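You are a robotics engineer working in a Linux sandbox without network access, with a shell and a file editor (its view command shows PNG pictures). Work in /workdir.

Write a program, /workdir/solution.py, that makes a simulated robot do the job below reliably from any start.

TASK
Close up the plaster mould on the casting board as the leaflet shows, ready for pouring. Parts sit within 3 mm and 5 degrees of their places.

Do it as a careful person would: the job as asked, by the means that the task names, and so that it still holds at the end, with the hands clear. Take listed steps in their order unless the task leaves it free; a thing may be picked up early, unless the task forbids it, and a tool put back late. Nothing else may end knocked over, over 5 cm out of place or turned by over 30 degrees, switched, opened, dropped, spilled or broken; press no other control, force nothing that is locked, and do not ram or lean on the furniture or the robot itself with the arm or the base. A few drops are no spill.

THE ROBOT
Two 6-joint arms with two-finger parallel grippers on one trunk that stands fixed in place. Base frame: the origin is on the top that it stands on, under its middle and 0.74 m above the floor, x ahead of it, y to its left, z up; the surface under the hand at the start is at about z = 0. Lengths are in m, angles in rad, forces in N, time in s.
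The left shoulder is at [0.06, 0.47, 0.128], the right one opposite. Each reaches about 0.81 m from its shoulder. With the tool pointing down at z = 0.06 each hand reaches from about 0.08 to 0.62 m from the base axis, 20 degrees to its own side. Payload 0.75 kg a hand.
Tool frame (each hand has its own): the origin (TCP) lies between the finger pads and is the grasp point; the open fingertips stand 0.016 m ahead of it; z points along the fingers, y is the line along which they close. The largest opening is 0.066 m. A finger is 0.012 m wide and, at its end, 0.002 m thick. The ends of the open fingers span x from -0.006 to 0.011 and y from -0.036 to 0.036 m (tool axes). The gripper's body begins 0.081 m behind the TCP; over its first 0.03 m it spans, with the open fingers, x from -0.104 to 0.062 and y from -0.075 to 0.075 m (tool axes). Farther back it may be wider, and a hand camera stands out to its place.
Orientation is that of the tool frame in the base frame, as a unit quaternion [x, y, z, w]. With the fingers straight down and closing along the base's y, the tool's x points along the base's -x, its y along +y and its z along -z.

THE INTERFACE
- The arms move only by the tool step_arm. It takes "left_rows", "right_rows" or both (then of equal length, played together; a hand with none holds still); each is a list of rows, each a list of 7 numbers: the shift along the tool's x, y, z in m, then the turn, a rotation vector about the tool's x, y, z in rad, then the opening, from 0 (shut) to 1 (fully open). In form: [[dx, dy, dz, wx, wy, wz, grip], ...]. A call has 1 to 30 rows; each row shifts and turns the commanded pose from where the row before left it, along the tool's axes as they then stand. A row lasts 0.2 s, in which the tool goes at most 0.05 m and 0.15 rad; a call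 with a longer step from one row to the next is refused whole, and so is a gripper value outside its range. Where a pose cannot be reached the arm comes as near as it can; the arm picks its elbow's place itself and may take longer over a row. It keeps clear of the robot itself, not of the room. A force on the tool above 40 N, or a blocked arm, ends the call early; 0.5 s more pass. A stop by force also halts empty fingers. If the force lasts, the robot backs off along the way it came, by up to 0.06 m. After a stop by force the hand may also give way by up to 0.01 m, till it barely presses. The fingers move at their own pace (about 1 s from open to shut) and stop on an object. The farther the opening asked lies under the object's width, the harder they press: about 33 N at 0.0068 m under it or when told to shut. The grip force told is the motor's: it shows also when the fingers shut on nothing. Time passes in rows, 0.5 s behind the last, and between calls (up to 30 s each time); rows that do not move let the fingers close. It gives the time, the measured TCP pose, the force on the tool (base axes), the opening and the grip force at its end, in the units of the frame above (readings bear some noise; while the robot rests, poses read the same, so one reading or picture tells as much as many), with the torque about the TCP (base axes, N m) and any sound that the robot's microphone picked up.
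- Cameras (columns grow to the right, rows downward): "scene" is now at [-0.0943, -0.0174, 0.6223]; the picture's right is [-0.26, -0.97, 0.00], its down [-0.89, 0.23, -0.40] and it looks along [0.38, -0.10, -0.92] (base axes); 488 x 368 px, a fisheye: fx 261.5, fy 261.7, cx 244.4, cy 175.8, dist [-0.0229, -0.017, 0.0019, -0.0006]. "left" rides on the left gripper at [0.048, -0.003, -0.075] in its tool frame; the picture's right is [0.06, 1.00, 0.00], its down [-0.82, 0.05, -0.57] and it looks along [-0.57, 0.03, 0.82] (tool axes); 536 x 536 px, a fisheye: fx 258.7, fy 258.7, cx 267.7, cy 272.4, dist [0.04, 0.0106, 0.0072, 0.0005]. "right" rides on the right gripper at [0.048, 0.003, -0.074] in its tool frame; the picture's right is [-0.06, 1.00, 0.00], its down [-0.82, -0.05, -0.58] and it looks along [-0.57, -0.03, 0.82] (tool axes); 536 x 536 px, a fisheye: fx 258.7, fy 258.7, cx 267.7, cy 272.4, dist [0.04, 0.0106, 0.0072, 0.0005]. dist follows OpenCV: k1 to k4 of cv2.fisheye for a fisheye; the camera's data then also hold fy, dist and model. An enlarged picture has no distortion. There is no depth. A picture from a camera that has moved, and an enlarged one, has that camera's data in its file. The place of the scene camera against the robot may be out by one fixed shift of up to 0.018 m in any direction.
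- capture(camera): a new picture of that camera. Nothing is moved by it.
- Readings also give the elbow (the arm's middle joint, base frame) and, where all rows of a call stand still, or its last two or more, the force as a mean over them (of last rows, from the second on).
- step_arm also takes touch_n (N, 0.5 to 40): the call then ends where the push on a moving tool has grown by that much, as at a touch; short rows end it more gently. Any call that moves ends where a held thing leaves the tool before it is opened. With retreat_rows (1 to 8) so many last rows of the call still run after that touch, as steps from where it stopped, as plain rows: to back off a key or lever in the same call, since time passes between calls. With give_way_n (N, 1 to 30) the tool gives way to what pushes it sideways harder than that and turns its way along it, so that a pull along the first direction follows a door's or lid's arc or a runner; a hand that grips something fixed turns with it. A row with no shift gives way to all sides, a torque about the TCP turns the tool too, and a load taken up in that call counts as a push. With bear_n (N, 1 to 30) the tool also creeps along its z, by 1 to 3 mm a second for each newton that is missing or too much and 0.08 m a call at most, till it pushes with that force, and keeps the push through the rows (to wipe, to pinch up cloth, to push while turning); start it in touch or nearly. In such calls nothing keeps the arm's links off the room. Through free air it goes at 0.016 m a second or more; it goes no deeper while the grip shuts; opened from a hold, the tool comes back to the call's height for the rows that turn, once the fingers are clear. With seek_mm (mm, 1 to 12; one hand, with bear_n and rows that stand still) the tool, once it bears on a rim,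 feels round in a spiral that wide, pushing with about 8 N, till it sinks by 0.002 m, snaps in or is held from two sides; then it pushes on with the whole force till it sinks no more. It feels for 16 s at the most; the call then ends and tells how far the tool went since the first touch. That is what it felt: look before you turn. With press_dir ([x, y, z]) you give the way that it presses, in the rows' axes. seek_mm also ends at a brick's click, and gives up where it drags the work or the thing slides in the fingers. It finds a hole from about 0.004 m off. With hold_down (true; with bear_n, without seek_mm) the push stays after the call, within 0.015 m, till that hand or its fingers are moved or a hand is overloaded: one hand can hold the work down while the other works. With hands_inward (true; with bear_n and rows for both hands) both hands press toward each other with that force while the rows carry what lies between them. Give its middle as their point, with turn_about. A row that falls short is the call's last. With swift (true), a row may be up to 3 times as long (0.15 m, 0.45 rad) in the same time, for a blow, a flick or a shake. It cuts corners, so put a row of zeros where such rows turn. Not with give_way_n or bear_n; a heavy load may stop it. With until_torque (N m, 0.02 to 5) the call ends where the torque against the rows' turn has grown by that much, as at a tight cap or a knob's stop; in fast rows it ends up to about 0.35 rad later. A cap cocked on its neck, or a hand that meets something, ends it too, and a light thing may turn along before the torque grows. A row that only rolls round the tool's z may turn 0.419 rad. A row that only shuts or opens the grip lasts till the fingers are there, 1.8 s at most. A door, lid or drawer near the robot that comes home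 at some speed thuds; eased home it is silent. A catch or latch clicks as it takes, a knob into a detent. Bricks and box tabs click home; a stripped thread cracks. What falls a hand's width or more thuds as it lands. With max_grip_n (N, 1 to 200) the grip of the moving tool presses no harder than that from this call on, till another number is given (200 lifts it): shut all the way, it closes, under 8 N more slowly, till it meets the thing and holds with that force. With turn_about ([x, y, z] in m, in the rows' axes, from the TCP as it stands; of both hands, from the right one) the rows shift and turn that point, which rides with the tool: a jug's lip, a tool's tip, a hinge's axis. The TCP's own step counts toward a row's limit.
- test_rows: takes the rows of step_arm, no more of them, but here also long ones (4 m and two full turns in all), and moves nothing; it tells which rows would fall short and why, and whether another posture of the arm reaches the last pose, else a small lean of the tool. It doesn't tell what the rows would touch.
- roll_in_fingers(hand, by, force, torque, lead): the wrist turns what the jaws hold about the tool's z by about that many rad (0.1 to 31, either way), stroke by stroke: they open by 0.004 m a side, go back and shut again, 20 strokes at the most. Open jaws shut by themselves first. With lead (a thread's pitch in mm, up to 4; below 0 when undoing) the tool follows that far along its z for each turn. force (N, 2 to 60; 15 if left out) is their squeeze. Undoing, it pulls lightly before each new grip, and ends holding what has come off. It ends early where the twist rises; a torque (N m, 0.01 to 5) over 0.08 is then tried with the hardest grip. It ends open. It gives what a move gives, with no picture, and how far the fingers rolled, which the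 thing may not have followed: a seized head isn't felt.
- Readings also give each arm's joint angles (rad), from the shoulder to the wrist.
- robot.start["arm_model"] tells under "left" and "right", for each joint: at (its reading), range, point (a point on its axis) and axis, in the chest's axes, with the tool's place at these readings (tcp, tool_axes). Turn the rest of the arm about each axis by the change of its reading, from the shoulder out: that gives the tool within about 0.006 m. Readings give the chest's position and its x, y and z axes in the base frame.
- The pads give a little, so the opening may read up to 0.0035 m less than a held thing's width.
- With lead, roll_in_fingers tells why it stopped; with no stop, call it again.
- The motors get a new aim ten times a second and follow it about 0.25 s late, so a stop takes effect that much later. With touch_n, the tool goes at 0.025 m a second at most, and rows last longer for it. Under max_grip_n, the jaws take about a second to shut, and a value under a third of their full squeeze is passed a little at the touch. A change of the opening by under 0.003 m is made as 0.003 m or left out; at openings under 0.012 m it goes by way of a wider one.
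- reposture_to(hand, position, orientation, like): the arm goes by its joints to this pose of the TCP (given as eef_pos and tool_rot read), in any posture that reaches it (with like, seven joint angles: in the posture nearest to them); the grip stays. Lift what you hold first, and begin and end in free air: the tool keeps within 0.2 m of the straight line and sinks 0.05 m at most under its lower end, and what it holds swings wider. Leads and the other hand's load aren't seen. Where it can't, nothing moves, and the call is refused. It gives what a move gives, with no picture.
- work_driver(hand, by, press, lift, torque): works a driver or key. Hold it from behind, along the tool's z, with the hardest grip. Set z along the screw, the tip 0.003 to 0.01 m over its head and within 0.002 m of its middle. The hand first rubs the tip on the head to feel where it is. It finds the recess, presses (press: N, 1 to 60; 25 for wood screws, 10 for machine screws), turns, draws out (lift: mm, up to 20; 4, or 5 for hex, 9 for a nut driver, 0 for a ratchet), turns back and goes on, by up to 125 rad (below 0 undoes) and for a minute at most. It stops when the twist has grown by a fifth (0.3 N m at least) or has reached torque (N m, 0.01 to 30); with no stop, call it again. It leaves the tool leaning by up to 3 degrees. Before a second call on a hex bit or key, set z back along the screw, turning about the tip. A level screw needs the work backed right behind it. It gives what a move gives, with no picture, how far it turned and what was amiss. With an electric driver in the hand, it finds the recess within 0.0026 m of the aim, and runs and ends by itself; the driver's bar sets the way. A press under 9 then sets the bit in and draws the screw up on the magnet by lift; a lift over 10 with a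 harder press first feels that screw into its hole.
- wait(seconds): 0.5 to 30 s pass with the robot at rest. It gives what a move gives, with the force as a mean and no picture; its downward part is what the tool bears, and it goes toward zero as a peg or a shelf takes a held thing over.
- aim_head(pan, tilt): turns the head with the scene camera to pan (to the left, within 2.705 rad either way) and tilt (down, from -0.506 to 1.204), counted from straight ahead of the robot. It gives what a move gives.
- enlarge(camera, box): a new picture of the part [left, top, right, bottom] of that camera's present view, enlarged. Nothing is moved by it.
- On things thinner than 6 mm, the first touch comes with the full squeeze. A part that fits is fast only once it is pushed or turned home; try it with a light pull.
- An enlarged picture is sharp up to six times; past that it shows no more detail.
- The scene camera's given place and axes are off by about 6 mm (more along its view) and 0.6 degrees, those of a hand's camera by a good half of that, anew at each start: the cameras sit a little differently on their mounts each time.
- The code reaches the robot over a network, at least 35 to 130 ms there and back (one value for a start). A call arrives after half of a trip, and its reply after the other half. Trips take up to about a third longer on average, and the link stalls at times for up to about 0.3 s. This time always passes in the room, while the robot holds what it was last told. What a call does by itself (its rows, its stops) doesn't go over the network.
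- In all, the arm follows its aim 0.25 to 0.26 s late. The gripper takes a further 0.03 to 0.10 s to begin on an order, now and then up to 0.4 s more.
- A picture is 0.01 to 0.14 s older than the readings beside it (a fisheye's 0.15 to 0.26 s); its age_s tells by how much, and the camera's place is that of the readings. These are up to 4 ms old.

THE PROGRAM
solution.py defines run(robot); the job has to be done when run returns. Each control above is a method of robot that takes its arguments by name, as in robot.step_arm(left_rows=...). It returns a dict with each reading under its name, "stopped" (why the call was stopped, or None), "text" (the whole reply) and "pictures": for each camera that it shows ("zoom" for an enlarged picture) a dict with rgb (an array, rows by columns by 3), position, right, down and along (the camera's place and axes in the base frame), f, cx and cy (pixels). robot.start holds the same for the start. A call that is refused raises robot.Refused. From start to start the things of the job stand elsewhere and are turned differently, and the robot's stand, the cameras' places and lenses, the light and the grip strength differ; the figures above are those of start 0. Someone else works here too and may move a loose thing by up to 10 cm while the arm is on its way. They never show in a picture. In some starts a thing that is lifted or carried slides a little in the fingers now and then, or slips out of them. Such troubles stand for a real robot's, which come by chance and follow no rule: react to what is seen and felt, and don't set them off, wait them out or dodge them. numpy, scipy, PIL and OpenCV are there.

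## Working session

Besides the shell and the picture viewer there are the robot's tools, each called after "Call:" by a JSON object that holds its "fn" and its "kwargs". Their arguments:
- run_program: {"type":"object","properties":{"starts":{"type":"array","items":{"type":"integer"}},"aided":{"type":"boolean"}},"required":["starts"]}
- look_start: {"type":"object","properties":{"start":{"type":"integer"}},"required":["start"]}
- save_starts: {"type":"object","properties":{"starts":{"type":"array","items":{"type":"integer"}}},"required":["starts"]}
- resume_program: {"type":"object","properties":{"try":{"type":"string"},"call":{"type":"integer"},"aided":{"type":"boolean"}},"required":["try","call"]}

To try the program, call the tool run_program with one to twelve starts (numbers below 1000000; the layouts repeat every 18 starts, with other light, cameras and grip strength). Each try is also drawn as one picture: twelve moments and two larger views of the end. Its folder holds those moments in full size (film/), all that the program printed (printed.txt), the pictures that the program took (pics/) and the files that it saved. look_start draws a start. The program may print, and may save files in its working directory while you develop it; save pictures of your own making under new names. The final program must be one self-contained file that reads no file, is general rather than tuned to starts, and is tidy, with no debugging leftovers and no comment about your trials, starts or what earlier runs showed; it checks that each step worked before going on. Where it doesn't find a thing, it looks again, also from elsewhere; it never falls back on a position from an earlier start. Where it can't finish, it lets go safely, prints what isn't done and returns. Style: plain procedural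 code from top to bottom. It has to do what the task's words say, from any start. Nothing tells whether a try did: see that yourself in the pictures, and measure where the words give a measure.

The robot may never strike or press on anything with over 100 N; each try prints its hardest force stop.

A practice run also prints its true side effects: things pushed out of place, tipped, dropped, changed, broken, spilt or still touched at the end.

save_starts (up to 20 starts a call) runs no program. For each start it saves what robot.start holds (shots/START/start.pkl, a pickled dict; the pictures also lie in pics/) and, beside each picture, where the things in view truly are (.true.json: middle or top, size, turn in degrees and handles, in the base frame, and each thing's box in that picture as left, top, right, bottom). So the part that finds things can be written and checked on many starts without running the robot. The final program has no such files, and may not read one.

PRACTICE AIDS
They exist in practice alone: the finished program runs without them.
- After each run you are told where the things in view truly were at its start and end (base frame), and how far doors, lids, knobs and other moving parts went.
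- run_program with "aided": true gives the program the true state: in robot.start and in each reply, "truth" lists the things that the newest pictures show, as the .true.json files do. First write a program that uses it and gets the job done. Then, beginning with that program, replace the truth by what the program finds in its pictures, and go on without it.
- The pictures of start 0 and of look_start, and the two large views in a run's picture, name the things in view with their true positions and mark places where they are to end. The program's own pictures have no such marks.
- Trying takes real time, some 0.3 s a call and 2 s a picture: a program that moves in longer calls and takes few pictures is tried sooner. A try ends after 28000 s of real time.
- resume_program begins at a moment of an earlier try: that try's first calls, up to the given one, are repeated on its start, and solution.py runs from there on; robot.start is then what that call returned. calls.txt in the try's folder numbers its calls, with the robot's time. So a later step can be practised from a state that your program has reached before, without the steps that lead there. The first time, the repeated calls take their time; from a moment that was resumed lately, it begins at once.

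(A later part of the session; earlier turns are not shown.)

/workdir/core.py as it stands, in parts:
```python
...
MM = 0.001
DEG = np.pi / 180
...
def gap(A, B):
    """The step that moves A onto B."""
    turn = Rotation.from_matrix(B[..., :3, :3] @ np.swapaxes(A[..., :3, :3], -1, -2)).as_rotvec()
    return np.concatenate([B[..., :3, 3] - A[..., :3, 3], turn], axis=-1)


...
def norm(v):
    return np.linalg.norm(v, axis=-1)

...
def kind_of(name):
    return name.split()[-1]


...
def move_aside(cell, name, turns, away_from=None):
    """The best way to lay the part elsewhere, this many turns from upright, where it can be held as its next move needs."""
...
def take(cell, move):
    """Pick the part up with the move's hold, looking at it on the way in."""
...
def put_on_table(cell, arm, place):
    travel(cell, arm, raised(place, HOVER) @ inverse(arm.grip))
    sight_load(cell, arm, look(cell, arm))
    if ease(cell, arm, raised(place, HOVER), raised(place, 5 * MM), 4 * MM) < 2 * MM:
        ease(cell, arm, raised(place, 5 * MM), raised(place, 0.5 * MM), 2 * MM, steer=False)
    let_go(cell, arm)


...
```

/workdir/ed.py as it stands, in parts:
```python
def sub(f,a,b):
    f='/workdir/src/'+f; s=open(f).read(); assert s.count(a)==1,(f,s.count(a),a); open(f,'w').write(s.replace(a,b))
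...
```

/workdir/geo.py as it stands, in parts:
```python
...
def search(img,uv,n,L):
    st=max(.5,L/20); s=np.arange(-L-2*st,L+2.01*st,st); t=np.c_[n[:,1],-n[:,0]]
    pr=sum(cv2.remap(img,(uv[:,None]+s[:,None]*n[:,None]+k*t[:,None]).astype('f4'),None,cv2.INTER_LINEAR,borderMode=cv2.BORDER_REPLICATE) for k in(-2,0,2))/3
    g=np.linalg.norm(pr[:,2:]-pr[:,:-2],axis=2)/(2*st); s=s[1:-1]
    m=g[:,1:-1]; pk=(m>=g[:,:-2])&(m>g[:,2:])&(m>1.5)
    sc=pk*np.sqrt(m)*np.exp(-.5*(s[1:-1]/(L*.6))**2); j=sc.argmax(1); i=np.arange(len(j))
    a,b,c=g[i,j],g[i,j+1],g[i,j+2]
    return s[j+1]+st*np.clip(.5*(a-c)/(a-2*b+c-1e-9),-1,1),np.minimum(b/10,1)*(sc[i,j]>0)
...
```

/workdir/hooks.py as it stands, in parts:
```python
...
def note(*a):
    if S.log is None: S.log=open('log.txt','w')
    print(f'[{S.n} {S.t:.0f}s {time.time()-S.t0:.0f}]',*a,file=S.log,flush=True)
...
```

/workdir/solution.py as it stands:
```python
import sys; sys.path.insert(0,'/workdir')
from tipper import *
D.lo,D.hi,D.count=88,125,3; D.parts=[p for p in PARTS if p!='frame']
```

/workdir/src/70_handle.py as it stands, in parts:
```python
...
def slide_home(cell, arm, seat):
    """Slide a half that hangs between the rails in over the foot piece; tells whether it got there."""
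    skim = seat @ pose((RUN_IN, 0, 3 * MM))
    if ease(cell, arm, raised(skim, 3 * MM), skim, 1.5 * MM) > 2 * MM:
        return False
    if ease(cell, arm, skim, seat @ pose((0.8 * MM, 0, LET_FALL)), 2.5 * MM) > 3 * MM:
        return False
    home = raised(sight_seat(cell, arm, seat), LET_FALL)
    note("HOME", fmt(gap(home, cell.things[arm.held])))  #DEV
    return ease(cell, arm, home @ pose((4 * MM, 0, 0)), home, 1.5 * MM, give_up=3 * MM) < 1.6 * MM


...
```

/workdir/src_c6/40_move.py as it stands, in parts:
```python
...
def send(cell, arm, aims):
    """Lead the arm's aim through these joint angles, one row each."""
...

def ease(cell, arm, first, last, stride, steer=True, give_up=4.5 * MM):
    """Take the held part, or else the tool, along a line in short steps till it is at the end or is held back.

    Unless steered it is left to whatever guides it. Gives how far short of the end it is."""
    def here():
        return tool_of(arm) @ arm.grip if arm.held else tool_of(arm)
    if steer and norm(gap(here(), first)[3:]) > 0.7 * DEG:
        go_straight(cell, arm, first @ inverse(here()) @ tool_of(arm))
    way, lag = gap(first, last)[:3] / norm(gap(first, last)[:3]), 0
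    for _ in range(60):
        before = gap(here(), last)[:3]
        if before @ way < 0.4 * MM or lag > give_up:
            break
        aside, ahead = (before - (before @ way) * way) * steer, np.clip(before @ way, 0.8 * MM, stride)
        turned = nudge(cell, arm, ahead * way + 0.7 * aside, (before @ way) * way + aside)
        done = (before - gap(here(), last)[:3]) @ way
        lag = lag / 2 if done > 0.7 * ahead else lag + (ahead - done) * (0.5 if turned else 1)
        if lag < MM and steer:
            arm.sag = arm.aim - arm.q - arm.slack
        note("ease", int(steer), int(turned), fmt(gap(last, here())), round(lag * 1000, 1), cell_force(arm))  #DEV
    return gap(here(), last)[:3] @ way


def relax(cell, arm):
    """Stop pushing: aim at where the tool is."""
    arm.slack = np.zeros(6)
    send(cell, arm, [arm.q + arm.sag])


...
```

Call:
{"fn": "run_program", "kwargs": {"starts": [2,7,10], "aided": true}}

```text
start 2: the program ran to its end; ended at 840 s after 683 calls; force stops 0; side effects: none; picture: runs/036_start2/film.png
truly, at the start (base frame, m): plaster foot piece middle [0.248, -0.128, 0.011], turned 100.0 degrees; mould half middle [0.296, -0.292, 0.039], turned 110.0 degrees; mould half middle [0.248, 0.037, 0.039], turned 12.0 degrees; red keeper frame middle [0.114, -0.268, 0.007], turned 49.0 degrees; pouring collar middle [0.143, 0.208, 0.013], turned 15.0 degrees; green cup sieve middle [0.247, 0.193, 0.017], turned -176.0 degrees; plaster mould leaflet middle [0.417, 0.115, 0.133], turned -95.0 degrees; slip-cast beaker middle [0.52, 0.49, 0.048], turned -90.0 degrees
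truly, at the end (base frame, m): mould half middle [0.14, -0.021, 0.051], turned -90.0 degrees; mould half middle [0.14, 0.022, 0.051], turned 90.0 degrees; red keeper frame middle [0.139, 0.001, 0.059], turned -90.0 degrees; pouring collar middle [0.139, 0.001, 0.097], turned 30.0 degrees; green cup sieve middle [0.139, 0.002, 0.119], turned -55.0 degrees; slip-cast beaker middle [0.52, 0.49, 0.048], turned -90.0 degrees; plaster mould leaflet middle [0.417, 0.115, 0.133], turned -95.0 degrees
Setback: emulated slip.
The foot is not in the fingers.
Setback: emulated slip.
The left half is not in the fingers.
Setback: the left half does not sit right.
Setback: emulated slip.
The sieve is not in the fingers.
The mould is closed up.

start 7: the program ran to its end; ended at 234 s after 152 calls; force stops 0; side effects: none; picture: runs/036_start7/film.png
truly, at the start (base frame, m): plaster foot piece middle [0.067, 0.189, 0.011], turned -106.0 degrees; mould half middle [0.23, -0.157, 0.039], turned 13.0 degrees; mould half middle [0.244, 0.141, 0.039], turned -155.0 degrees; red keeper frame middle [0.062, -0.256, 0.007], turned 159.0 degrees; pouring collar middle [0.047, 0.293, 0.013], turned 21.0 degrees; green cup sieve middle [0.212, 0.305, 0.017], turned 21.0 degrees; plaster mould leaflet middle [0.404, -0.115, 0.133], turned -89.0 degrees; slip-cast beaker middle [0.52, 0.49, 0.048], turned -90.0 degrees
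truly, at the end (base frame, m): plaster foot piece middle [0.038, 0.066, 0.011], turned 32.0 degrees; mould half middle [0.23, -0.157, 0.039], turned 13.0 degrees; mould half middle [0.244, 0.141, 0.039], turned -155.0 degrees; red keeper frame middle [0.062, -0.256, 0.007], turned 159.0 degrees; pouring collar middle [0.047, 0.293, 0.013], turned 21.0 degrees; green cup sieve middle [0.212, 0.305, 0.017], turned 21.0 degrees; slip-cast beaker middle [0.52, 0.49, 0.048], turned -90.0 degrees; plaster mould leaflet middle [0.404, -0.115, 0.133], turned -89.0 degrees
Setback: emulated slip.
The foot is not in the fingers.
Setback: the foot is out of reach.
Setback: the foot is out of reach.
Setback: the foot is out of reach.
Setback: the foot is out of reach.
Setback: the foot is out of reach.
Setback: the foot is out of reach.
Setback: the foot is out of reach.
Setback: the foot is out of reach.
Setback: the foot is out of reach.
Setback: the foot is out of reach.
Setback: the foot is out of reach.
Setback: the foot is out of reach.
Not done: foot, left half, right half, frame, collar, sieve not in place.

start 10: the program ran to its end; ended at 874 s after 687 calls; force stops 0; side effects: none; picture: runs/036_start10/film.png
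truly, at the start (base frame, m): plaster foot piece middle [0.274, 0.454, 0.011], turned -73.0 degrees; mould half middle [0.209, -0.274, 0.039], turned -131.0 degrees; mould half middle [0.113, 0.207, 0.039], turned -117.0 degrees; red keeper frame middle [0.041, -0.247, 0.007], turned -109.0 degrees; pouring collar middle [0.269, 0.328, 0.013], turned -128.0 degrees; green cup sieve middle [0.178, 0.299, 0.017], turned 161.0 degrees; slip-cast beaker middle [0.52, 0.49, 0.048], turned -90.0 degrees; plaster mould leaflet middle [0.419, -0.044, 0.133], turned -87.0 degrees
truly, at the end (base frame, m): mould half middle [0.14, -0.02, 0.051], turned -90.0 degrees; mould half middle [0.14, 0.022, 0.051], turned 90.0 degrees; red keeper frame middle [0.14, 0.001, 0.059], turned 90.0 degrees; pouring collar middle [0.14, 0.0, 0.097], turned -129.0 degrees; green cup sieve middle [0.141, -0.001, 0.119], turned 116.0 degrees; slip-cast beaker middle [0.52, 0.49, 0.048], turned -90.0 degrees
Setback: emulated slip.
The foot is not in the fingers.
Setback: emulated slip.
The right half is not in the fingers.
Setback: emulated slip.
The sieve is not in the fingers.
The mould is closed up.
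```

```bash
cd /workdir && cat > dsum.sh <<'EOF'
#!/bin/bash
for d in "$@"; do echo == $d; grep -E "DROP |FALLEN|PLAN.*False|SETBACK" -A1 $d/log.txt | grep -E "DROP |FALLEN [a-z ]*[0-9]|truth|PLAN.*False|SETBACK" | grep -vE "at rest|emulated" | cut -c1-150 | sed -E 's/ +/ /g; s/array//g' | awk '!($0 ~ /is out of reach/ && c++>1)'; done
EOF
chmod +x dsum.sh; ./dsum.sh runs/036_*
```

```text
== runs/036_start10
[129 196s 106] DROP foot [0.304 0.4643 0.0777] 100
[138 212s 112] FALLEN foot 0.91 (([0.3132, 0.4616, 0.0232]), ([-1., -0., 0.]))
[138 212s 113] truth foot [ 0.311 0.443 -0.009] 6 tilt 90 err [ 2.7 7.2 32.9 -75.6 62.1 68.7]
[195 292s 153] PLAN left half False left 7.37 [ 29.5 4.9 76.2 -12.6 -12.6 -89.4] [0.169 0.21 ] [0. 0. 1.]
[340 462s 225] DROP right half [ 0.2851 -0.2672 0.1041] 90
[350 481s 233] FALLEN right half 0.96 (([ 0.3111, -0.2757, 0.0351]), ([-0., 0., 1.]))
[350 481s 233] truth right half [ 0.3294 -0.2787 0. ] -137 tilt 0 err [-5.4 18.9 -0. 0.1 -0.1 -0.2]
[427 563s 272] PLAN frame False right 5.41 [ 41.6 -33.2 18.6 14.1 -14.1 89.2] [ 0.1 -0.24] [0. 0. 1.]
[624 795s 365] DROP sieve [0.2144 0.3405 0.0862] 94
[632 808s 370] FALLEN sieve 0.99 (([0.1809, 0.292 , 0.0159]), ([0., 0., 1.]))
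[632 808s 371] truth sieve [0.18 0.273 0. ] 42 tilt 0 err [ 0.5 18.6 -0.3 0. -0. -42. ]
== runs/036_start2
[122 182s 105] DROP foot [ 0.2432 -0.1217 0.0352] 1
[129 202s 112] FALLEN foot 0.93 (([ 0.2444, -0.1199, 0.0092]), ([-0., 0., 1.]))
[129 202s 112] truth foot [ 0.246 -0.127 0. ] 100 tilt 0 err [ -2.6 7.5 -0.1 0. 0. -100. ]
[210 288s 153] DROP left half [0.2427 0.0424 0.0588] 0
[217 303s 161] FALLEN left half 0.98 (([0.2452, 0.0437, 0.036 ]), ([ 0., -0., 1.]))
[217 303s 161] truth left half [0.2253 0.0337 0. ] 9 tilt 0 err [-2.2 6.7 -0.4 0. -0.1 -0.5]
[300 385s 198] SETBACK the left half does not sit right
[620 759s 355] DROP sieve [0.2515 0.2105 0.085 ] 106
[627 772s 359] FALLEN sieve 0.99 (([0.2581, 0.1413, 0.0156]), ([0., 0., 1.]))
[627 772s 359] truth sieve [0.259 0.134 0. ] -169 tilt 0 err [ -1.9 6.9 0.3 -0. -0. 169. ]
== runs/036_start7
[131 210s 111] DROP foot [0.0965 0.1237 0.1024] 89
[141 230s 120] FALLEN foot 0.85 (([0.0434, 0.0661, 0.0111]), ([-0., 0., -1.]))
[141 230s 120] truth foot [0.038 0.066 0. ] 32 tilt 180 err [ 5.4 0.1 22.1 -49.6 173. -0. ]
[141 230s 120] SETBACK the foot is out of reach
[142 230s 121] SETBACK the foot is out of reach
```

```bash
cd /workdir && cat > layer.py <<'EOF'
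# practice only: lays parts on their side or top first, to exercise the recovery
from hooks import *
import core
D=SimpleNamespace(todo=None,plans={})
_advance=core.advance
def advance(cell):
    if D.todo is None: D.todo=list(D.plans[len(os.getcwd()) and int(os.getcwd().split('start')[-1])])
    if all(a.measured for a in cell.arms) and D.todo and D.todo[0][0] in cell.things:
        name,turns=D.todo.pop(0)
        move=move_aside(cell,name,turns); note('DROP lay',name,turns,move.merit)
        if np.isfinite(move.merit):
            take(cell,move); put_on_table(cell,move.arm,move.place); cell.lost[name]=cell.things[name]
        return
    _advance(cell)
core.advance=advance
EOF
printf "import sys; sys.path.insert(0,'/workdir')\nfrom layer import *\nD.plans={2:[('right half',1),('collar',1),('collar',2)],6:[('foot',1),('foot',2),('sieve',1)],14:[('right half',1),('right half',2),('sieve',1),('sieve',2)]}\n" > solution.py
```

```text
(no output)
```

Call:
{"fn": "run_program", "kwargs": {"starts": [2,6,14], "aided": true}}

```text
start 2: the program ran to its end; ended at 891 s after 712 calls; force stops 0; side effects: none; picture: runs/037_start2/film.png
truly, at the start (base frame, m): plaster foot piece middle [0.248, -0.128, 0.011], turned 100.0 degrees; mould half middle [0.296, -0.292, 0.039], turned 110.0 degrees; mould half middle [0.248, 0.037, 0.039], turned 12.0 degrees; red keeper frame middle [0.114, -0.268, 0.007], turned 49.0 degrees; pouring collar middle [0.143, 0.208, 0.013], turned 15.0 degrees; green cup sieve middle [0.247, 0.193, 0.017], turned -176.0 degrees; plaster mould leaflet middle [0.417, 0.115, 0.133], turned -95.0 degrees; slip-cast beaker middle [0.52, 0.49, 0.048], turned -90.0 degrees
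truly, at the end (base frame, m): mould half middle [0.14, -0.02, 0.051], turned -91.0 degrees; mould half middle [0.14, 0.022, 0.051], turned 89.0 degrees; red keeper frame middle [0.14, 0.001, 0.059], turned -91.0 degrees; pouring collar middle [0.139, 0.001, 0.097], turned 49.0 degrees; green cup sieve middle [0.139, 0.0, 0.119], turned 123.0 degrees; slip-cast beaker middle [0.52, 0.49, 0.048], turned -90.0 degrees; plaster mould leaflet middle [0.417, 0.115, 0.133], turned -95.0 degrees
Setback: the right half does not sit right.
The mould is closed up.

start 6: the program ran to its end; ended at 997 s after 748 calls; force stops 0; side effects: none; picture: runs/037_start6/film.png
truly, at the start (base frame, m): plaster foot piece middle [0.261, 0.097, 0.011], turned 90.0 degrees; mould half middle [0.266, -0.166, 0.039], turned -6.0 degrees; mould half middle [0.114, 0.278, 0.039], turned -10.0 degrees; red keeper frame middle [0.13, -0.293, 0.007], turned -28.0 degrees; pouring collar middle [0.08, 0.175, 0.013], turned 111.0 degrees; green cup sieve middle [0.366, 0.311, 0.017], turned -110.0 degrees; slip-cast beaker middle [0.52, 0.49, 0.048], turned -90.0 degrees; plaster mould leaflet middle [0.429, -0.058, 0.133], turned -85.0 degrees
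truly, at the end (base frame, m): mould half middle [0.14, -0.02, 0.051], turned -90.0 degrees; mould half middle [0.14, 0.022, 0.051], turned 90.0 degrees; red keeper frame middle [0.14, 0.001, 0.059], turned -90.0 degrees; pouring collar middle [0.14, 0.001, 0.097], turned 110.0 degrees; green cup sieve middle [0.14, 0.001, 0.119], turned 92.0 degrees; slip-cast beaker middle [0.52, 0.49, 0.048], turned -90.0 degrees
Setback: the left half does not sit right.
The mould is closed up.

start 14: the program ran to its end; ended at 1074 s after 810 calls; force stops 0; side effects: none; picture: runs/037_start14/film.png
truly, at the start (base frame, m): plaster foot piece middle [0.086, 0.169, 0.011], turned -46.0 degrees; mould half middle [0.213, -0.264, 0.039], turned -11.0 degrees; mould half middle [0.189, 0.172, 0.039], turned -110.0 degrees; red keeper frame middle [0.073, -0.237, 0.007], turned 73.0 degrees; pouring collar middle [0.197, 0.44, 0.013], turned 109.0 degrees; green cup sieve middle [0.127, 0.29, 0.017], turned -9.0 degrees; slip-cast beaker middle [0.52, 0.49, 0.048], turned -90.0 degrees; plaster mould leaflet middle [0.432, 0.08, 0.133], turned -104.0 degrees
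truly, at the end (base frame, m): plaster foot piece middle [0.14, 0.0, 0.023], turned -91.0 degrees; mould half middle [0.139, -0.021, 0.051], turned -90.0 degrees; mould half middle [0.139, 0.021, 0.051], turned 90.0 degrees; red keeper frame middle [0.14, 0.0, 0.059], turned 90.0 degrees; pouring collar middle [0.14, 0.0, 0.097], turned 125.0 degrees; green cup sieve middle [0.139, 0.001, 0.119], turned -10.0 degrees; slip-cast beaker middle [0.52, 0.49, 0.048], turned -90.0 degrees; plaster mould leaflet middle [0.436, 0.079, 0.133], turned -103.0 degrees
The mould is closed up.
```

```bash
cd /workdir && ./dsum.sh runs/037_*; for s in 036_start2 037_start2 037_start6; do echo == $s; grep -B45 -m1 "does not sit right" runs/$s/log.txt | grep -vE "inspect|\['(board|foot)" | cut -c1-130 | sed -E 's/ +/ /g' | tail -12; done
```

```text
== runs/037_start14
[100 151s 73] DROP lay right half 1 3.850384107646235
[148 216s 100] FALLEN right half 0.93 (([ 0.2211, -0.1821, 0.0403]), ([0., 1., 0.]))
[148 216s 100] truth right half [ 0.2122 -0.2179 0. ] 71 tilt 90 err [-36.4 29.4 43.7 29.1 85.1 0.4]
[148 216s 102] DROP lay right half 2 2.1084899763359903
[195 287s 128] FALLEN right half 0.78 (([ 0.2504, -0.1485, 0.0172]), ([ 1., 0., -0.]))
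[195 287s 128] truth right half [ 0.2271 -0.1668 0. ] 5 tilt 90 err [ 59.8 19.2 0.4 3.8 -90. -4.1]
[195 287s 159] DROP lay sieve 1 4.317227132832966
[242 380s 191] FALLEN sieve 0.85 (([0.1322, 0.298 , 0.027 ]), ([-0.44, -0.9 , 0. ]))
[242 380s 191] truth sieve [ 0.131 0.281 -0.003] 114 tilt 90 err [ -14.4 10.2 30. -113.8 -21.3 -113. ]
[242 380s 193] DROP lay sieve 2 -inf
[243 380s 201] PLAN left half False left 5.88 [ 29.5 2.5 76. 0. -0. -90. ] [0.229 0.24 ] [0. 0. 1.]
[414 589s 290] PLAN right half False right 2.82 [ 53.1 5.2 20.8 -76.9 55.8 -55.8] [ 0.3706 -0.178 ] [0. 1. 0.]
[460 654s 316] PLAN right half False right 4.28 [ 18. 42.3 66.7 -28.2 -28.2 -86.8] [ 0.3905 -0.1844] [0. 0. 1.]
[577 797s 377] PLAN frame False right 5.34 [ 41.6 -33.2 18.6 14.1 -14.1 89.2] [ 0.19 -0.21] [0. 0. 1.]
== runs/037_start2
[98 154s 73] DROP lay right half 1 4.148929170548493
[149 220s 100] FALLEN right half 0.88 (([ 0.3132, -0.302 , 0.0401]), ([-0., -1., 0.]))
[149 220s 100] truth right half [ 0.3308 -0.2954 0. ] -143 tilt 90 err [-26.8 38.9 43.9 72. 53.9 -0.1]
[149 220s 130] DROP lay collar 1 4.571756759141604
[197 309s 159] FALLEN collar 0.92 (([0.1613, 0.2681, 0.0283]), ([-1., 0., 0.]))
[197 309s 159] truth collar [ 0.162 0.261 -0.012] -42 tilt 90 err [-9.7 -2.9 41.1 -5.2 97.8 69.4]
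[197 309s 160] DROP lay collar 2 -inf
[328 447s 222] PLAN right half False right 7.48 [ 29.5 -4.9 76.2 12.6 -12.6 89.4] [ 0.289 -0.27 ] [0. 0. 1.]
[372 510s 253] FALLEN right half 0.96 (([ 0.3266, -0.2451, 0.0349]), ([0., 0., 1.]))
[372 510s 253] truth right half [ 0.307 -0.2445 0. ] -18 tilt 0 err [-3. 7.4 -0.2 0.1 -0.1 0.2]
[454 587s 293] SETBACK the right half does not sit right
== runs/037_start6
[97 150s 104] DROP lay foot 1 4.527164799188852
[154 256s 151] FALLEN foot 0.63 (([0.2193, 0.178 , 0.024 ]), ([-1., -0., -0.]))
[154 256s 151] truth foot [ 0.224 0.166 -0.003] 18 tilt 90 err [ -8.2 22.4 27. 44.1 87.4 -69. ]
[154 256s 152] DROP lay foot 2 -inf
[155 256s 224] DROP lay sieve 1 4.666161558615065
[205 364s 255] FALLEN sieve 0.93 (([0.3744, 0.3309, 0.027 ]), ([-1., -0., 0.]))
[205 364s 255] truth sieve [ 0.379 0.319 -0.006] 7 tilt 90 err [ -2.6 -5. 33. -77. 60.5 69.1]
[264 438s 290] PLAN left half False left 7.32 [ 29.5 3.7 76.3 -6.3 -6.3 -89.8] [0.1535 0.28 ] [0. 0. 1.]
[383 577s 345] SETBACK the left half does not sit right
== 036_start2
[291 376s 193] ease 1 0 [ 0.7 2.1 0.9 0.1 -0.1 -0.1] 0.0 [3.5, 13.0, -3.2]
[292 376s 193] ease 1 0 [-0.3 -0.9 -0.6 0.1 -0. -0.2] 0.0 [2.8, 10.9, -2.3]
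[294 378s 195] sight 54 ['left half'] 0.99 140 [ 0.3 -0.1 0.1 0. 0.2 0.1] col 0.88
[294 378s 195] chi 4.3
[294 378s 195] truth left half [0.14 0. 0.013] 90 tilt 1 err [-2.2 7.2 -0.1 0.2 0. -0.4]
[294 378s 195] HOME [ 0. 0. -0.5 0.2 -0.1 -0.2]
[295 379s 195] relaxed [ 0.5 1.2 -0.7 0.4 -0.2 -0.2]
[300 385s 198] sight 59 ['left half'] 0.9 243 [-1.2 1.7 -0.4 -0.9 0.3 -0.3] col 1.0
[300 385s 198] placed left half [-0.6 3. 11.9 -0.2 0.2 89.4]
[300 385s 198] truth left half [0.1396 0.003 0.012 ] 89 tilt 0 err [-2.6 7.1 -0.1 -0.3 0.1 0.2]
[300 385s 198] sits left half 3.0 -0.1 0.7
[300 385s 198] SETBACK the left half does not sit right
== 037_start2
[443 576s 287] HOME [ 0.1 -1.1 0.1 -0.4 -0.1 -0.9]
[445 578s 288] ease 1 1 [-2.2 -3.4 3. 0.7 0.1 -0.2] 0.7 [1.0, -7.7, -1.7]
[446 579s 289] ease 1 0 [-2.4 -2.3 0. 0.5 0.2 -0.2] 0.4 [1.1, -9.9, 0.2]
[447 580s 289] ease 1 0 [-2.2 -1.1 -0.2 0.5 0.3 0.1] 0.2 [0.6, -10.2, 0.7]
[448 580s 289] ease 1 0 [-2.3 0.6 0. 0.5 0.5 -0.1] 0.1 [-1.3, -10.5, -0.2]
[449 581s 290] relaxed [ 0.1 -0. 0.1 -0. -0. 0. ]
[454 587s 292] sight 79 ['left half'] 0.96 114 [-0.2 0.5 0.2 0.1 0. -0.2] col 0.81
[454 587s 293] sight 80 ['right half'] 0.93 226 [ 0.9 -3.5 -1.4 0. 0.2 -0.4] col 0.79
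[454 587s 293] placed right half [ -1.1 -2.9 12.5 -0.3 0.7 -90.3]
[454 587s 293] truth right half [0.139 0. 0.012] 90 tilt 0 err [ -2.4 4.3 0.5 1. -0.5 179.5]
[454 587s 293] sits right half 3.1 0.5 0.8
[454 587s 293] SETBACK the right half does not sit right
== 037_start6
[374 567s 340] sight 52 ['left half'] 0.93 153 [-0. 0.2 0.1 -0.1 1.1 -0.2] col 0.96
[374 567s 340] chi 6.0
[374 567s 340] truth left half [0.1396 0.001 0.014 ] 89 tilt 1 err [-4.1 11.1 -0.3 -0. 0. 0.1]
[374 567s 340] HOME [-0.2 0.5 0.2 -0.2 -0. -0.9]
[376 569s 341] ease 1 1 [0.1 2. 0.4 0.3 0.1 0.4] 0.3 [-2.2, 7.9, -2.5]
[377 570s 342] ease 1 0 [ 0.3 0.2 -0.1 0.3 0.1 0.4] 0.1 [-2.0, 10.2, -3.1]
[378 571s 342] relaxed [-0.2 1. 0.2 0.2 -0. -0.2]
[383 577s 345] sight 57 ['left half'] 0.96 257 [-0.8 1.5 -1.8 -0.7 -0.1 0. ] col 1.0
[383 577s 345] placed left half [-0.5 2.1 11.9 -0. 0.1 90.2]
[383 577s 345] truth left half [0.14 0.002 0.012] 90 tilt 0 err [-5. 12.2 -0.1 -0.1 0. 0.2]
[383 577s 345] sits left half 2.1 -0.1 0.2
[383 577s 345] SETBACK the left half does not sit right
```

```bash
cd /workdir && cat > q4.py <<'EOF'
import glob,re,sys,numpy as np
def v(l): return np.array(re.search(r'\[([-0-9. e]+)\]',l[l.index(']')+1:])[1].split(),float)
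R=[]
for d in sorted(sum([glob.glob(f'runs/{a}_*') for a in sys.argv[1:]],[])):
    st=None
    for l in open(d+'/log.txt'):
        if ' PLAN ' in l: plan=l; st=None
        if '] HOME' in l: st=dict(home=v(l),e=v(l),n=0,k=l.split()[0])
        elif st and '] ease' in l: st['e']=v(l); st['n']+=1
        elif st and '] relaxed' in l: st['r']=v(l)
        elif st and 'r' in st and re.search(r'placed (left|right) half',l):
            s=1 if 'left half' in l else -1; p=v(l); h=v(plan)
            R.append((s*p[1],s*st['e'][1],s*st['r'][1],st['e'][2]+st['r'][2],st['e'][0]+st['r'][0],p[0],np.hypot(h[3],h[4])*.9,st['e'][3]+st['r'][3],st['n'],s,d[5:]+st['k'])); st=None
print('out_final out_before relax z x xfinal lean rx n side')
R.sort(key=lambda r:-r[0])
for r in R[:22]: print(*[f'{x:5.1f}' for x in r[:-1]],r[-1])
A=np.array([r[:-1] for r in R]); print(len(A),'mean',A.mean(0).round(2),'sd',A.std(0).round(2))
X=np.c_[np.ones(len(A)),A[:,[1,2,3,6,9]],np.abs(A[:,4])]; c=np.linalg.lstsq(X,A[:,0],rcond=None)[0]; print('const before relax z lean side |x|',c.round(2),(A[:,0]-X@c).std())
for s in (1,-1): print(s,np.percentile(A[A[:,9]==s,0],[5,25,50,75,90,95]).round(1))
EOF
python3 q4.py 028 029 030 031 032 033 034 035 036 037
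```

```text
out_final out_before relax z x xfinal lean rx n side
  3.8   0.9  -0.1   0.2   1.2  -0.6  20.0   0.4   0.0   1.0 034_start8[261
  3.0   0.0   1.2  -1.2   0.5  -0.6  16.0   0.6   0.0   1.0 036_start2[294
  2.9   0.4  -0.5   1.9   0.5  -0.4  23.9  -0.1   0.0   1.0 033_start7[296
  2.9  -0.6   0.0   0.1  -2.2  -1.1  12.0   0.5   4.0  -1.0 037_start2[443
  2.1   0.2   1.0   0.1   0.1  -0.5  23.9   0.5   2.0   1.0 037_start6[374
  1.8  -0.4  -0.2  -0.3  -0.3  -0.1  12.0   0.3   0.0  -1.0 035_start6[396
  1.8  -0.2   1.2   0.0   0.0  -0.7  16.0  -0.1   0.0   1.0 037_start14[405
  1.6  -0.3   0.8   0.3  -0.1  -0.9  23.9   0.4   3.0   1.0 037_start6[484
  1.4   0.3   0.7   0.1   0.5   0.1  16.0  -0.1   0.0   1.0 033_start4[243
  1.2   0.2   0.6   0.3   1.0   0.2  20.0  -0.5   3.0  -1.0 033_start7[549
  1.2   0.1   0.3  -0.2   0.0  -0.2  20.0  -0.5   3.0  -1.0 035_start14[350
  1.2   0.2   0.4   0.6  -0.4  -0.7  23.9   0.3   3.0   1.0 035_start6[260
  1.2   0.2   1.0   0.2  -0.2  -0.5  23.9   0.4   3.0   1.0 036_start2[371
  1.1  -0.1   0.8   0.1   0.6   0.1  23.9   0.1   3.0   1.0 034_start8[336
  0.9   0.2   0.2   0.9   0.0  -0.7  20.0  -0.2   4.0  -1.0 033_start4[357
  0.8   0.2   0.2   0.0  -0.8  -0.9  23.9   0.5   3.0   1.0 031_start6[294
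  0.7   0.1   0.1  -0.2  -0.1  -0.5  23.9   0.3   2.0   1.0 031_start1[323
  0.7  -0.0   0.5  -0.1   0.0  -0.3  16.0  -0.5   3.0  -1.0 031_start3[433
  0.6  -0.1   0.6   0.5  -0.7  -1.1  20.0  -0.3   0.0  -1.0 033_start9[444
  0.5  -0.2   0.5   1.1   0.0  -0.3  20.0   0.2   0.0  -1.0 031_start5[333
  0.5   0.3  -0.1   0.2   0.1  -0.4  23.9  -0.1   0.0   1.0 033_start7[369
  0.5   0.2  -0.1   0.5   0.7   0.2  23.9   0.0   3.0  -1.0 034_start8[511
43 mean [ 0.54 -0.    0.07  0.21  0.09 -0.18 19.98  0.1   1.98  0.07] sd [1.22 0.41 0.62 0.57 0.55 0.62 3.31 0.4  1.62 1.  ]
const before relax z lean side |x| [ 1.    0.7   1.22  0.58 -0.06  0.17  1.11] 0.8268611377152151
1 [-1.4 -0.2  0.7  1.5  2.7  3. ]
-1 [-1.  -0.2  0.2  0.8  1.3  1.9]
```

```bash
cd /workdir && python3 - <<'EOF'
from ed import *
sub('40_move.py','''steer=True, give_up=4.5 * MM):''','''steer=True, give_up=4.5 * MM, askew=0.7 * DEG):''')
sub('40_move.py','''norm(gap(here(), first)[3:]) > 0.7 * DEG:''','''norm(gap(here(), first)[3:]) > askew:''')
sub('40_move.py','''    """Stop pushing: aim at where the tool is."""
    arm.slack = np.zeros(6)
    send(cell, arm, [arm.q + arm.sag])
''','''    """Stop pushing: aim at where the tool is. With a half the aim keeps its lead, or the half would creep back out."""
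    if kind_of(arm.held) != "half":
        arm.slack = np.zeros(6)
    send(cell, arm, [arm.q + arm.sag + arm.slack])
''')
sub('70_handle.py','''1.5 * MM, give_up=3 * MM) < 1.6 * MM''','''1.5 * MM, give_up=3 * MM, askew=2 * DEG) < 1.6 * MM''')
EOF
./build.sh; cp main_dev.py solution.py; grep -n "relax(" src/*.py
```

```text
src/40_move.py:104:def relax(cell, arm):
src/70_handle.py:84:    relax(cell, arm)
src/70_handle.py:177:        relax(cell, arm)
```

Call:
{"fn": "run_program", "kwargs": {"starts": [200,201,202,203,204,205,206,207], "aided": true}}

```text
start 200: the program ran to its end; ended at 672 s after 559 calls; force stops 0; side effects: none; picture: runs/038_start200/film.png
truly, at the start (base frame, m): plaster foot piece middle [0.248, -0.128, 0.011], turned 100.0 degrees; mould half middle [0.296, -0.292, 0.039], turned 110.0 degrees; mould half middle [0.248, 0.037, 0.039], turned 12.0 degrees; red keeper frame middle [0.114, -0.268, 0.007], turned 49.0 degrees; pouring collar middle [0.143, 0.208, 0.013], turned 15.0 degrees; green cup sieve middle [0.247, 0.193, 0.017], turned -176.0 degrees; plaster mould leaflet middle [0.417, 0.115, 0.133], turned -95.0 degrees; slip-cast beaker middle [0.52, 0.49, 0.048], turned -90.0 degrees
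truly, at the end (base frame, m): mould half middle [0.139, -0.022, 0.051], turned -91.0 degrees; mould half middle [0.14, 0.021, 0.051], turned 90.0 degrees; red keeper frame middle [0.14, 0.0, 0.059], turned -91.0 degrees; pouring collar middle [0.14, 0.0, 0.097], turned 11.0 degrees; green cup sieve middle [0.139, 0.001, 0.119], turned -72.0 degrees; slip-cast beaker middle [0.52, 0.49, 0.048], turned -90.0 degrees; plaster mould leaflet middle [0.417, 0.115, 0.133], turned -95.0 degrees
Setback: the left half does not sit right.
Setback: the collar is not where it was.
The mould is closed up.

start 201: the program ran to its end; ended at 621 s after 489 calls; force stops 0; side effects: none; picture: runs/038_start201/film.png
truly, at the start (base frame, m): plaster foot piece middle [0.317, 0.235, 0.011], turned 93.0 degrees; mould half middle [0.153, -0.34, 0.039], turned 151.0 degrees; mould half middle [0.247, 0.032, 0.039], turned -1.0 degrees; red keeper frame middle [0.043, -0.212, 0.007], turned -169.0 degrees; pouring collar middle [0.129, 0.317, 0.013], turned 58.0 degrees; green cup sieve middle [0.013, 0.264, 0.017], turned 61.0 degrees; slip-cast beaker middle [0.52, 0.49, 0.048], turned -90.0 degrees; plaster mould leaflet middle [0.399, -0.052, 0.133], turned -93.0 degrees
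truly, at the end (base frame, m): mould half middle [0.14, -0.021, 0.051], turned -90.0 degrees; mould half middle [0.14, 0.021, 0.051], turned 90.0 degrees; red keeper frame middle [0.14, -0.001, 0.059], turned 91.0 degrees; pouring collar middle [0.14, 0.0, 0.097], turned 118.0 degrees; green cup sieve middle [0.141, 0.0, 0.119], turned 113.0 degrees; slip-cast beaker middle [0.52, 0.49, 0.048], turned -90.0 degrees
Setback: the sieve is not where it was.
The mould is closed up.

start 202: the program ran to its end; ended at 705 s after 555 calls; force stops 0; side effects: none; picture: runs/038_start202/film.png
truly, at the start (base frame, m): plaster foot piece middle [0.282, 0.087, 0.011], turned -97.0 degrees; mould half middle [0.249, -0.194, 0.039], turned 7.0 degrees; mould half middle [0.24, 0.248, 0.039], turned 104.0 degrees; red keeper frame middle [0.068, -0.295, 0.007], turned 146.0 degrees; pouring collar middle [0.105, 0.23, 0.013], turned 78.0 degrees; green cup sieve middle [0.256, 0.004, 0.017], turned 96.0 degrees; slip-cast beaker middle [0.52, 0.49, 0.048], turned -90.0 degrees
truly, at the end (base frame, m): mould half middle [0.14, -0.021, 0.051], turned -89.0 degrees; mould half middle [0.14, 0.022, 0.051], turned 90.0 degrees; red keeper frame middle [0.14, 0.001, 0.059], turned 91.0 degrees; pouring collar middle [0.14, 0.0, 0.097], turned 34.0 degrees; green cup sieve middle [0.14, 0.0, 0.119], turned 70.0 degrees; slip-cast beaker middle [0.52, 0.49, 0.048], turned -90.0 degrees
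Setback: the left arm was stopped: stopped in row 2 (left hand): the held thing left the tool; the commanded pose is now the measured one.
The left half is not in the fingers.
The mould is closed up.

start 203: the program ran to its end; ended at 626 s after 525 calls; force stops 0; side effects: none; picture: runs/038_start203/film.png
truly, at the start (base frame, m): plaster foot piece middle [0.033, 0.19, 0.011], turned -9.0 degrees; mould half middle [0.216, -0.142, 0.039], turned -64.0 degrees; mould half middle [0.278, 0.366, 0.039], turned 64.0 degrees; red keeper frame middle [0.058, -0.264, 0.007], turned 110.0 degrees; pouring collar middle [0.071, 0.307, 0.013], turned -72.0 degrees; green cup sieve middle [0.181, 0.318, 0.017], turned -103.0 degrees; plaster mould leaflet middle [0.434, -0.036, 0.133], turned -91.0 degrees; slip-cast beaker middle [0.52, 0.49, 0.048], turned -90.0 degrees
truly, at the end (base frame, m): mould half middle [0.14, -0.02, 0.051], turned -89.0 degrees; mould half middle [0.139, 0.022, 0.051], turned 91.0 degrees; red keeper frame middle [0.14, 0.001, 0.059], turned 91.0 degrees; pouring collar middle [0.14, 0.001, 0.097], turned -40.0 degrees; green cup sieve middle [0.139, 0.001, 0.119], turned -85.0 degrees; slip-cast beaker middle [0.52, 0.49, 0.048], turned -90.0 degrees
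The mould is closed up.

start 204: the program ran to its end; ended at 671 s after 556 calls; force stops 0; side effects: none; picture: runs/038_start204/film.png
truly, at the start (base frame, m): plaster foot piece middle [0.261, 0.097, 0.011], turned 90.0 degrees; mould half middle [0.266, -0.166, 0.039], turned -6.0 degrees; mould half middle [0.114, 0.278, 0.039], turned -10.0 degrees; red keeper frame middle [0.13, -0.293, 0.007], turned -28.0 degrees; pouring collar middle [0.08, 0.175, 0.013], turned 111.0 degrees; green cup sieve middle [0.366, 0.311, 0.017], turned -110.0 degrees; plaster mould leaflet middle [0.429, -0.057, 0.133], turned -85.0 degrees; slip-cast beaker middle [0.52, 0.49, 0.048], turned -90.0 degrees
truly, at the end (base frame, m): mould half middle [0.14, -0.021, 0.051], turned -91.0 degrees; mould half middle [0.14, 0.021, 0.051], turned 89.0 degrees; red keeper frame middle [0.14, 0.0, 0.059], turned -91.0 degrees; pouring collar middle [0.139, 0.0, 0.097], turned 110.0 degrees; green cup sieve middle [0.139, 0.0, 0.119], turned -111.0 degrees; slip-cast beaker middle [0.52, 0.49, 0.048], turned -90.0 degrees
The mould is closed up.

start 205: the program ran to its end; ended at 673 s after 557 calls; force stops 0; side effects: none; picture: runs/038_start205/film.png
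truly, at the start (base frame, m): plaster foot piece middle [0.067, 0.189, 0.011], turned -106.0 degrees; mould half middle [0.23, -0.157, 0.039], turned 13.0 degrees; mould half middle [0.244, 0.141, 0.039], turned -155.0 degrees; red keeper frame middle [0.062, -0.256, 0.007], turned 159.0 degrees; pouring collar middle [0.047, 0.293, 0.013], turned 21.0 degrees; green cup sieve middle [0.212, 0.305, 0.017], turned 21.0 degrees; slip-cast beaker middle [0.52, 0.49, 0.048], turned -90.0 degrees; plaster mould leaflet middle [0.404, -0.115, 0.133], turned -89.0 degrees
truly, at the end (base frame, m): mould half middle [0.141, -0.021, 0.051], turned -89.0 degrees; mould half middle [0.14, 0.021, 0.051], turned 91.0 degrees; red keeper frame middle [0.141, 0.0, 0.059], turned 91.0 degrees; pouring collar middle [0.141, 0.0, 0.097], turned 34.0 degrees; green cup sieve middle [0.142, 0.0, 0.119], turned 32.0 degrees; slip-cast beaker middle [0.52, 0.49, 0.048], turned -90.0 degrees; plaster mould leaflet middle [0.404, -0.115, 0.133], turned -89.0 degrees
Setback: the left half does not sit right.
The mould is closed up.

start 206: the program ran to its end; ended at 652 s after 545 calls; force stops 0; side effects: none; picture: runs/038_start206/film.png
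truly, at the start (base frame, m): plaster foot piece middle [0.004, 0.121, 0.011], turned 142.0 degrees; mould half middle [0.171, -0.186, 0.039], turned 125.0 degrees; mould half middle [0.312, 0.409, 0.039], turned -7.0 degrees; red keeper frame middle [0.0, -0.136, 0.007], turned 90.0 degrees; pouring collar middle [0.099, 0.318, 0.013], turned 31.0 degrees; green cup sieve middle [0.121, 0.196, 0.017], turned -76.0 degrees; plaster mould leaflet middle [0.385, 0.088, 0.133], turned -85.0 degrees; slip-cast beaker middle [0.52, 0.49, 0.048], turned -90.0 degrees
truly, at the end (base frame, m): mould half middle [0.141, -0.02, 0.051], turned -90.0 degrees; mould half middle [0.141, 0.023, 0.051], turned 90.0 degrees; red keeper frame middle [0.141, 0.002, 0.059], turned 90.0 degrees; pouring collar middle [0.14, 0.001, 0.097], turned 107.0 degrees; green cup sieve middle [0.14, 0.0, 0.119], turned -29.0 degrees; slip-cast beaker middle [0.52, 0.49, 0.048], turned -90.0 degrees; plaster mould leaflet middle [0.385, 0.088, 0.133], turned -85.0 degrees
The mould is closed up.

start 207: the program ran to its end; ended at 646 s after 523 calls; force stops 0; side effects: none; picture: runs/038_start207/film.png
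truly, at the start (base frame, m): plaster foot piece middle [0.026, 0.107, 0.011], turned 165.0 degrees; mould half middle [0.221, -0.331, 0.039], turned -173.0 degrees; mould half middle [0.24, 0.137, 0.039], turned -142.0 degrees; red keeper frame middle [0.038, -0.3, 0.007], turned -159.0 degrees; pouring collar middle [0.197, 0.265, 0.013], turned 174.0 degrees; green cup sieve middle [0.08, 0.293, 0.017], turned -8.0 degrees; slip-cast beaker middle [0.52, 0.49, 0.048], turned -90.0 degrees
truly, at the end (base frame, m): mould half middle [0.141, -0.02, 0.051], turned -90.0 degrees; mould half middle [0.141, 0.022, 0.051], turned 90.0 degrees; red keeper frame middle [0.141, 0.0, 0.059], turned 90.0 degrees; pouring collar middle [0.141, 0.0, 0.097], turned 173.0 degrees; green cup sieve middle [0.14, -0.001, 0.119], turned 30.0 degrees; slip-cast beaker middle [0.52, 0.49, 0.048], turned -90.0 degrees
Setback: the right arm was stopped: stopped in row 15 (right hand): the held thing left the tool; the commanded pose is now the measured one.
The right half is not in the fingers.
Setback: the right half does not sit right.
The mould is closed up.
```

```bash
cd /workdir && python3 q4.py 038 | head -24; for s in 038_start200 038_start205 038_start207; do echo == $s; grep -B45 -m1 "does not sit right" runs/$s/log.txt | grep -vE "inspect|\['(board|foot)" | cut -c1-130 | sed -E 's/ +/ /g' | tail -11; done
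```

```text
out_final out_before relax z x xfinal lean rx n side
  2.6   0.3  -0.1   0.6   0.4  -0.1  16.0  -0.3   0.0   1.0 038_start200[217
  2.2  -0.0   0.1   0.3  -0.5  -0.9  23.9  -0.1   0.0   1.0 038_start205[218
  1.9   0.1  -0.2  -0.3  -0.1  -0.5  20.0   0.1   0.0   1.0 038_start206[216
  0.6   0.1  -0.0  -1.0   0.4   0.5  20.0  -0.2   1.0   1.0 038_start207[218
  0.4  -0.2  -0.1   0.0  -0.5  -0.2  16.0   0.0   0.0  -1.0 038_start200[364
  0.4   0.3  -0.2   0.2  -0.3  -0.4  20.0   0.1   0.0   1.0 038_start202[241
  0.2   0.3  -0.1  -1.0  -0.8  -0.6  23.9   0.0   1.0   1.0 038_start205[290
  0.2   0.4  -0.3   0.2   0.0  -0.1  23.9   0.2   1.0  -1.0 038_start205[364
  0.1   0.3  -0.2   0.1   0.1  -0.2  20.0  -0.2   0.0   1.0 038_start203[215
 -0.1  -0.1  -0.1   0.2  -0.5  -0.3  23.9   0.2   1.0   1.0 038_start200[290
 -0.1  -0.2  -0.2  -0.7  -0.4  -0.8  23.9  -0.2   1.0   1.0 038_start204[267
 -0.1   0.4  -0.3  -0.3   0.3   0.3  20.0   0.3   3.0  -1.0 038_start204[354
 -0.3   0.4  -0.1   0.3   0.4   0.5   8.0   0.2   1.0  -1.0 038_start201[288
 -0.5  -0.6  -0.1  -0.0  -0.1  -0.4  20.0   0.2   1.0  -1.0 038_start202[314
 -0.5  -0.7  -0.2   0.1  -0.2   0.5   8.0  -0.2   1.0  -1.0 038_start206[288
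 -0.8  -0.5  -0.2   0.5  -0.3   0.6  20.0   0.8   1.0  -1.0 038_start203[287
 -1.3  -0.2   0.0   0.1   0.0   1.8  20.0  -0.6   1.0  -1.0 038_start207[321
 -1.5   0.3  -1.5   0.7   0.1  -0.0  12.0  -0.3   0.0   1.0 038_start201[218
18 mean [ 0.19  0.02 -0.21  0.   -0.11 -0.02 18.87  0.    0.72  0.11] sd [1.07 0.35 0.33 0.48 0.35 0.62 4.93 0.3  0.73 0.99]
const before relax z lean side |x| [ 0.95  0.78  2.21  0.56 -0.02  0.58  0.02] 0.6963249954341444
1 [-0.9 -0.   0.3  1.6  2.2  2.4]
-1 [-1.1 -0.6 -0.4 -0.   0.3  0.3]
== 038_start200
[215 273s 158] ease 1 0 [ 0.7 -0. 0.3 -0.3 -0.6 -0.3] 0.0 [4.1, 12.6, -2.5]
[217 274s 159] sight 38 ['left half'] 0.98 161 [ 0.1 -0.1 -0.1 -0.2 -0.2 0.1] col 0.86
[217 274s 159] chi 1.8
[217 274s 159] truth left half [0.14 0.001 0.014] 90 tilt 1 err [ 3. 5.4 -0.2 -0.3 -0.6 -0.5]
[217 274s 160] HOME [ 0.4 0.3 0.5 -0.3 -0.6 -0.3]
[218 275s 160] relaxed [ 0. -0.1 0.1 -0. 0. -0.1]
[223 281s 163] sight 43 ['left half'] 0.97 261 [-1. 2. -2.1 0. 0.4 -0. ] col 0.99
[223 281s 163] placed left half [-0.1 2.6 11.8 -0.4 0.1 89.7]
[223 281s 163] truth left half [0.14 0.003 0.012] 90 tilt 0 err [ 1.7 5.3 -0.2 -0.3 -0.2 -0.6]
[223 281s 163] sits left half 2.6 -0.2 0.5
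[223 281s 163] SETBACK the left half does not sit right
== 038_start205
[216 281s 163] ease 1 0 [-0.3 -0.6 0.1 -0.2 0.2 -0.1] 0.7 [-2.6, 8.7, -3.3]
[218 282s 164] sight 40 ['left half'] 0.95 201 [ 0. -0. -0.1 -0. -0.2 0.1] col 0.81
[218 282s 164] chi 1.4
[218 282s 164] truth left half [0.14 0. 0.013] 90 tilt 0 err [14.5 -0.5 1.4 -0.2 -0.1 -0.3]
[218 282s 164] HOME [-0.3 -0. 0.2 -0.2 0.1 -0. ]
[219 283s 165] relaxed [-0.2 0.1 0.1 0.1 0. 0.1]
[224 290s 168] sight 45 ['left half'] 0.87 259 [ 0. 1.7 -2.4 0.1 -0. -0.1] col 0.98
[224 290s 168] placed left half [-0.9 2.2 12. -0. -0.1 90. ]
[224 290s 168] truth left half [0.14 0.002 0.012] 90 tilt 0 err [14.4 -0.5 0. 0. -0.1 -0.3]
[224 290s 168] sits left half 2.4 0.0 0.1
[224 290s 168] SETBACK the left half does not sit right
== 038_start207
[321 398s 217] truth right half [ 0.14 -0.001 0.013] -90 tilt 1 err [ 8.7 -4.4 0.9 -0.6 0.6 0.2]
[321 398s 218] sight 60 ['left half'] 0.98 110 [ 0.2 -0.3 0.6 -0.3 0.2 0.1] col 0.71
[321 398s 218] HOME [-1. -0.9 -0.3 -0.5 0.8 0.3]
[322 399s 218] ease 1 1 [-0.1 0.2 0.1 -0.6 0.7 0.1] 0.0 [-3.7, -8.9, -3.5]
[323 400s 219] relaxed [ 0.1 -0. 0. 0. -0. 0. ]
[328 407s 222] sight 63 ['left half'] 0.96 205 [ 0.4 -0.3 0.1 -0.5 -0.3 -0.2] col 0.72
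[328 407s 222] sight 64 ['right half'] 0.92 263 [ 1.4 0.1 -1.8 0.7 -1.2 -0.1] col 0.77
[328 407s 222] placed right half [ 1.8 1.3 12.7 0.5 -0.5 -90. ]
[328 407s 222] truth right half [0.141 0.001 0.012] 90 tilt 0 err [ 11.1 -4.8 0.7 -1. -0. 179.8]
[328 407s 222] sits right half 2.2 0.7 0.6
[328 407s 222] SETBACK the right half does not sit right
```

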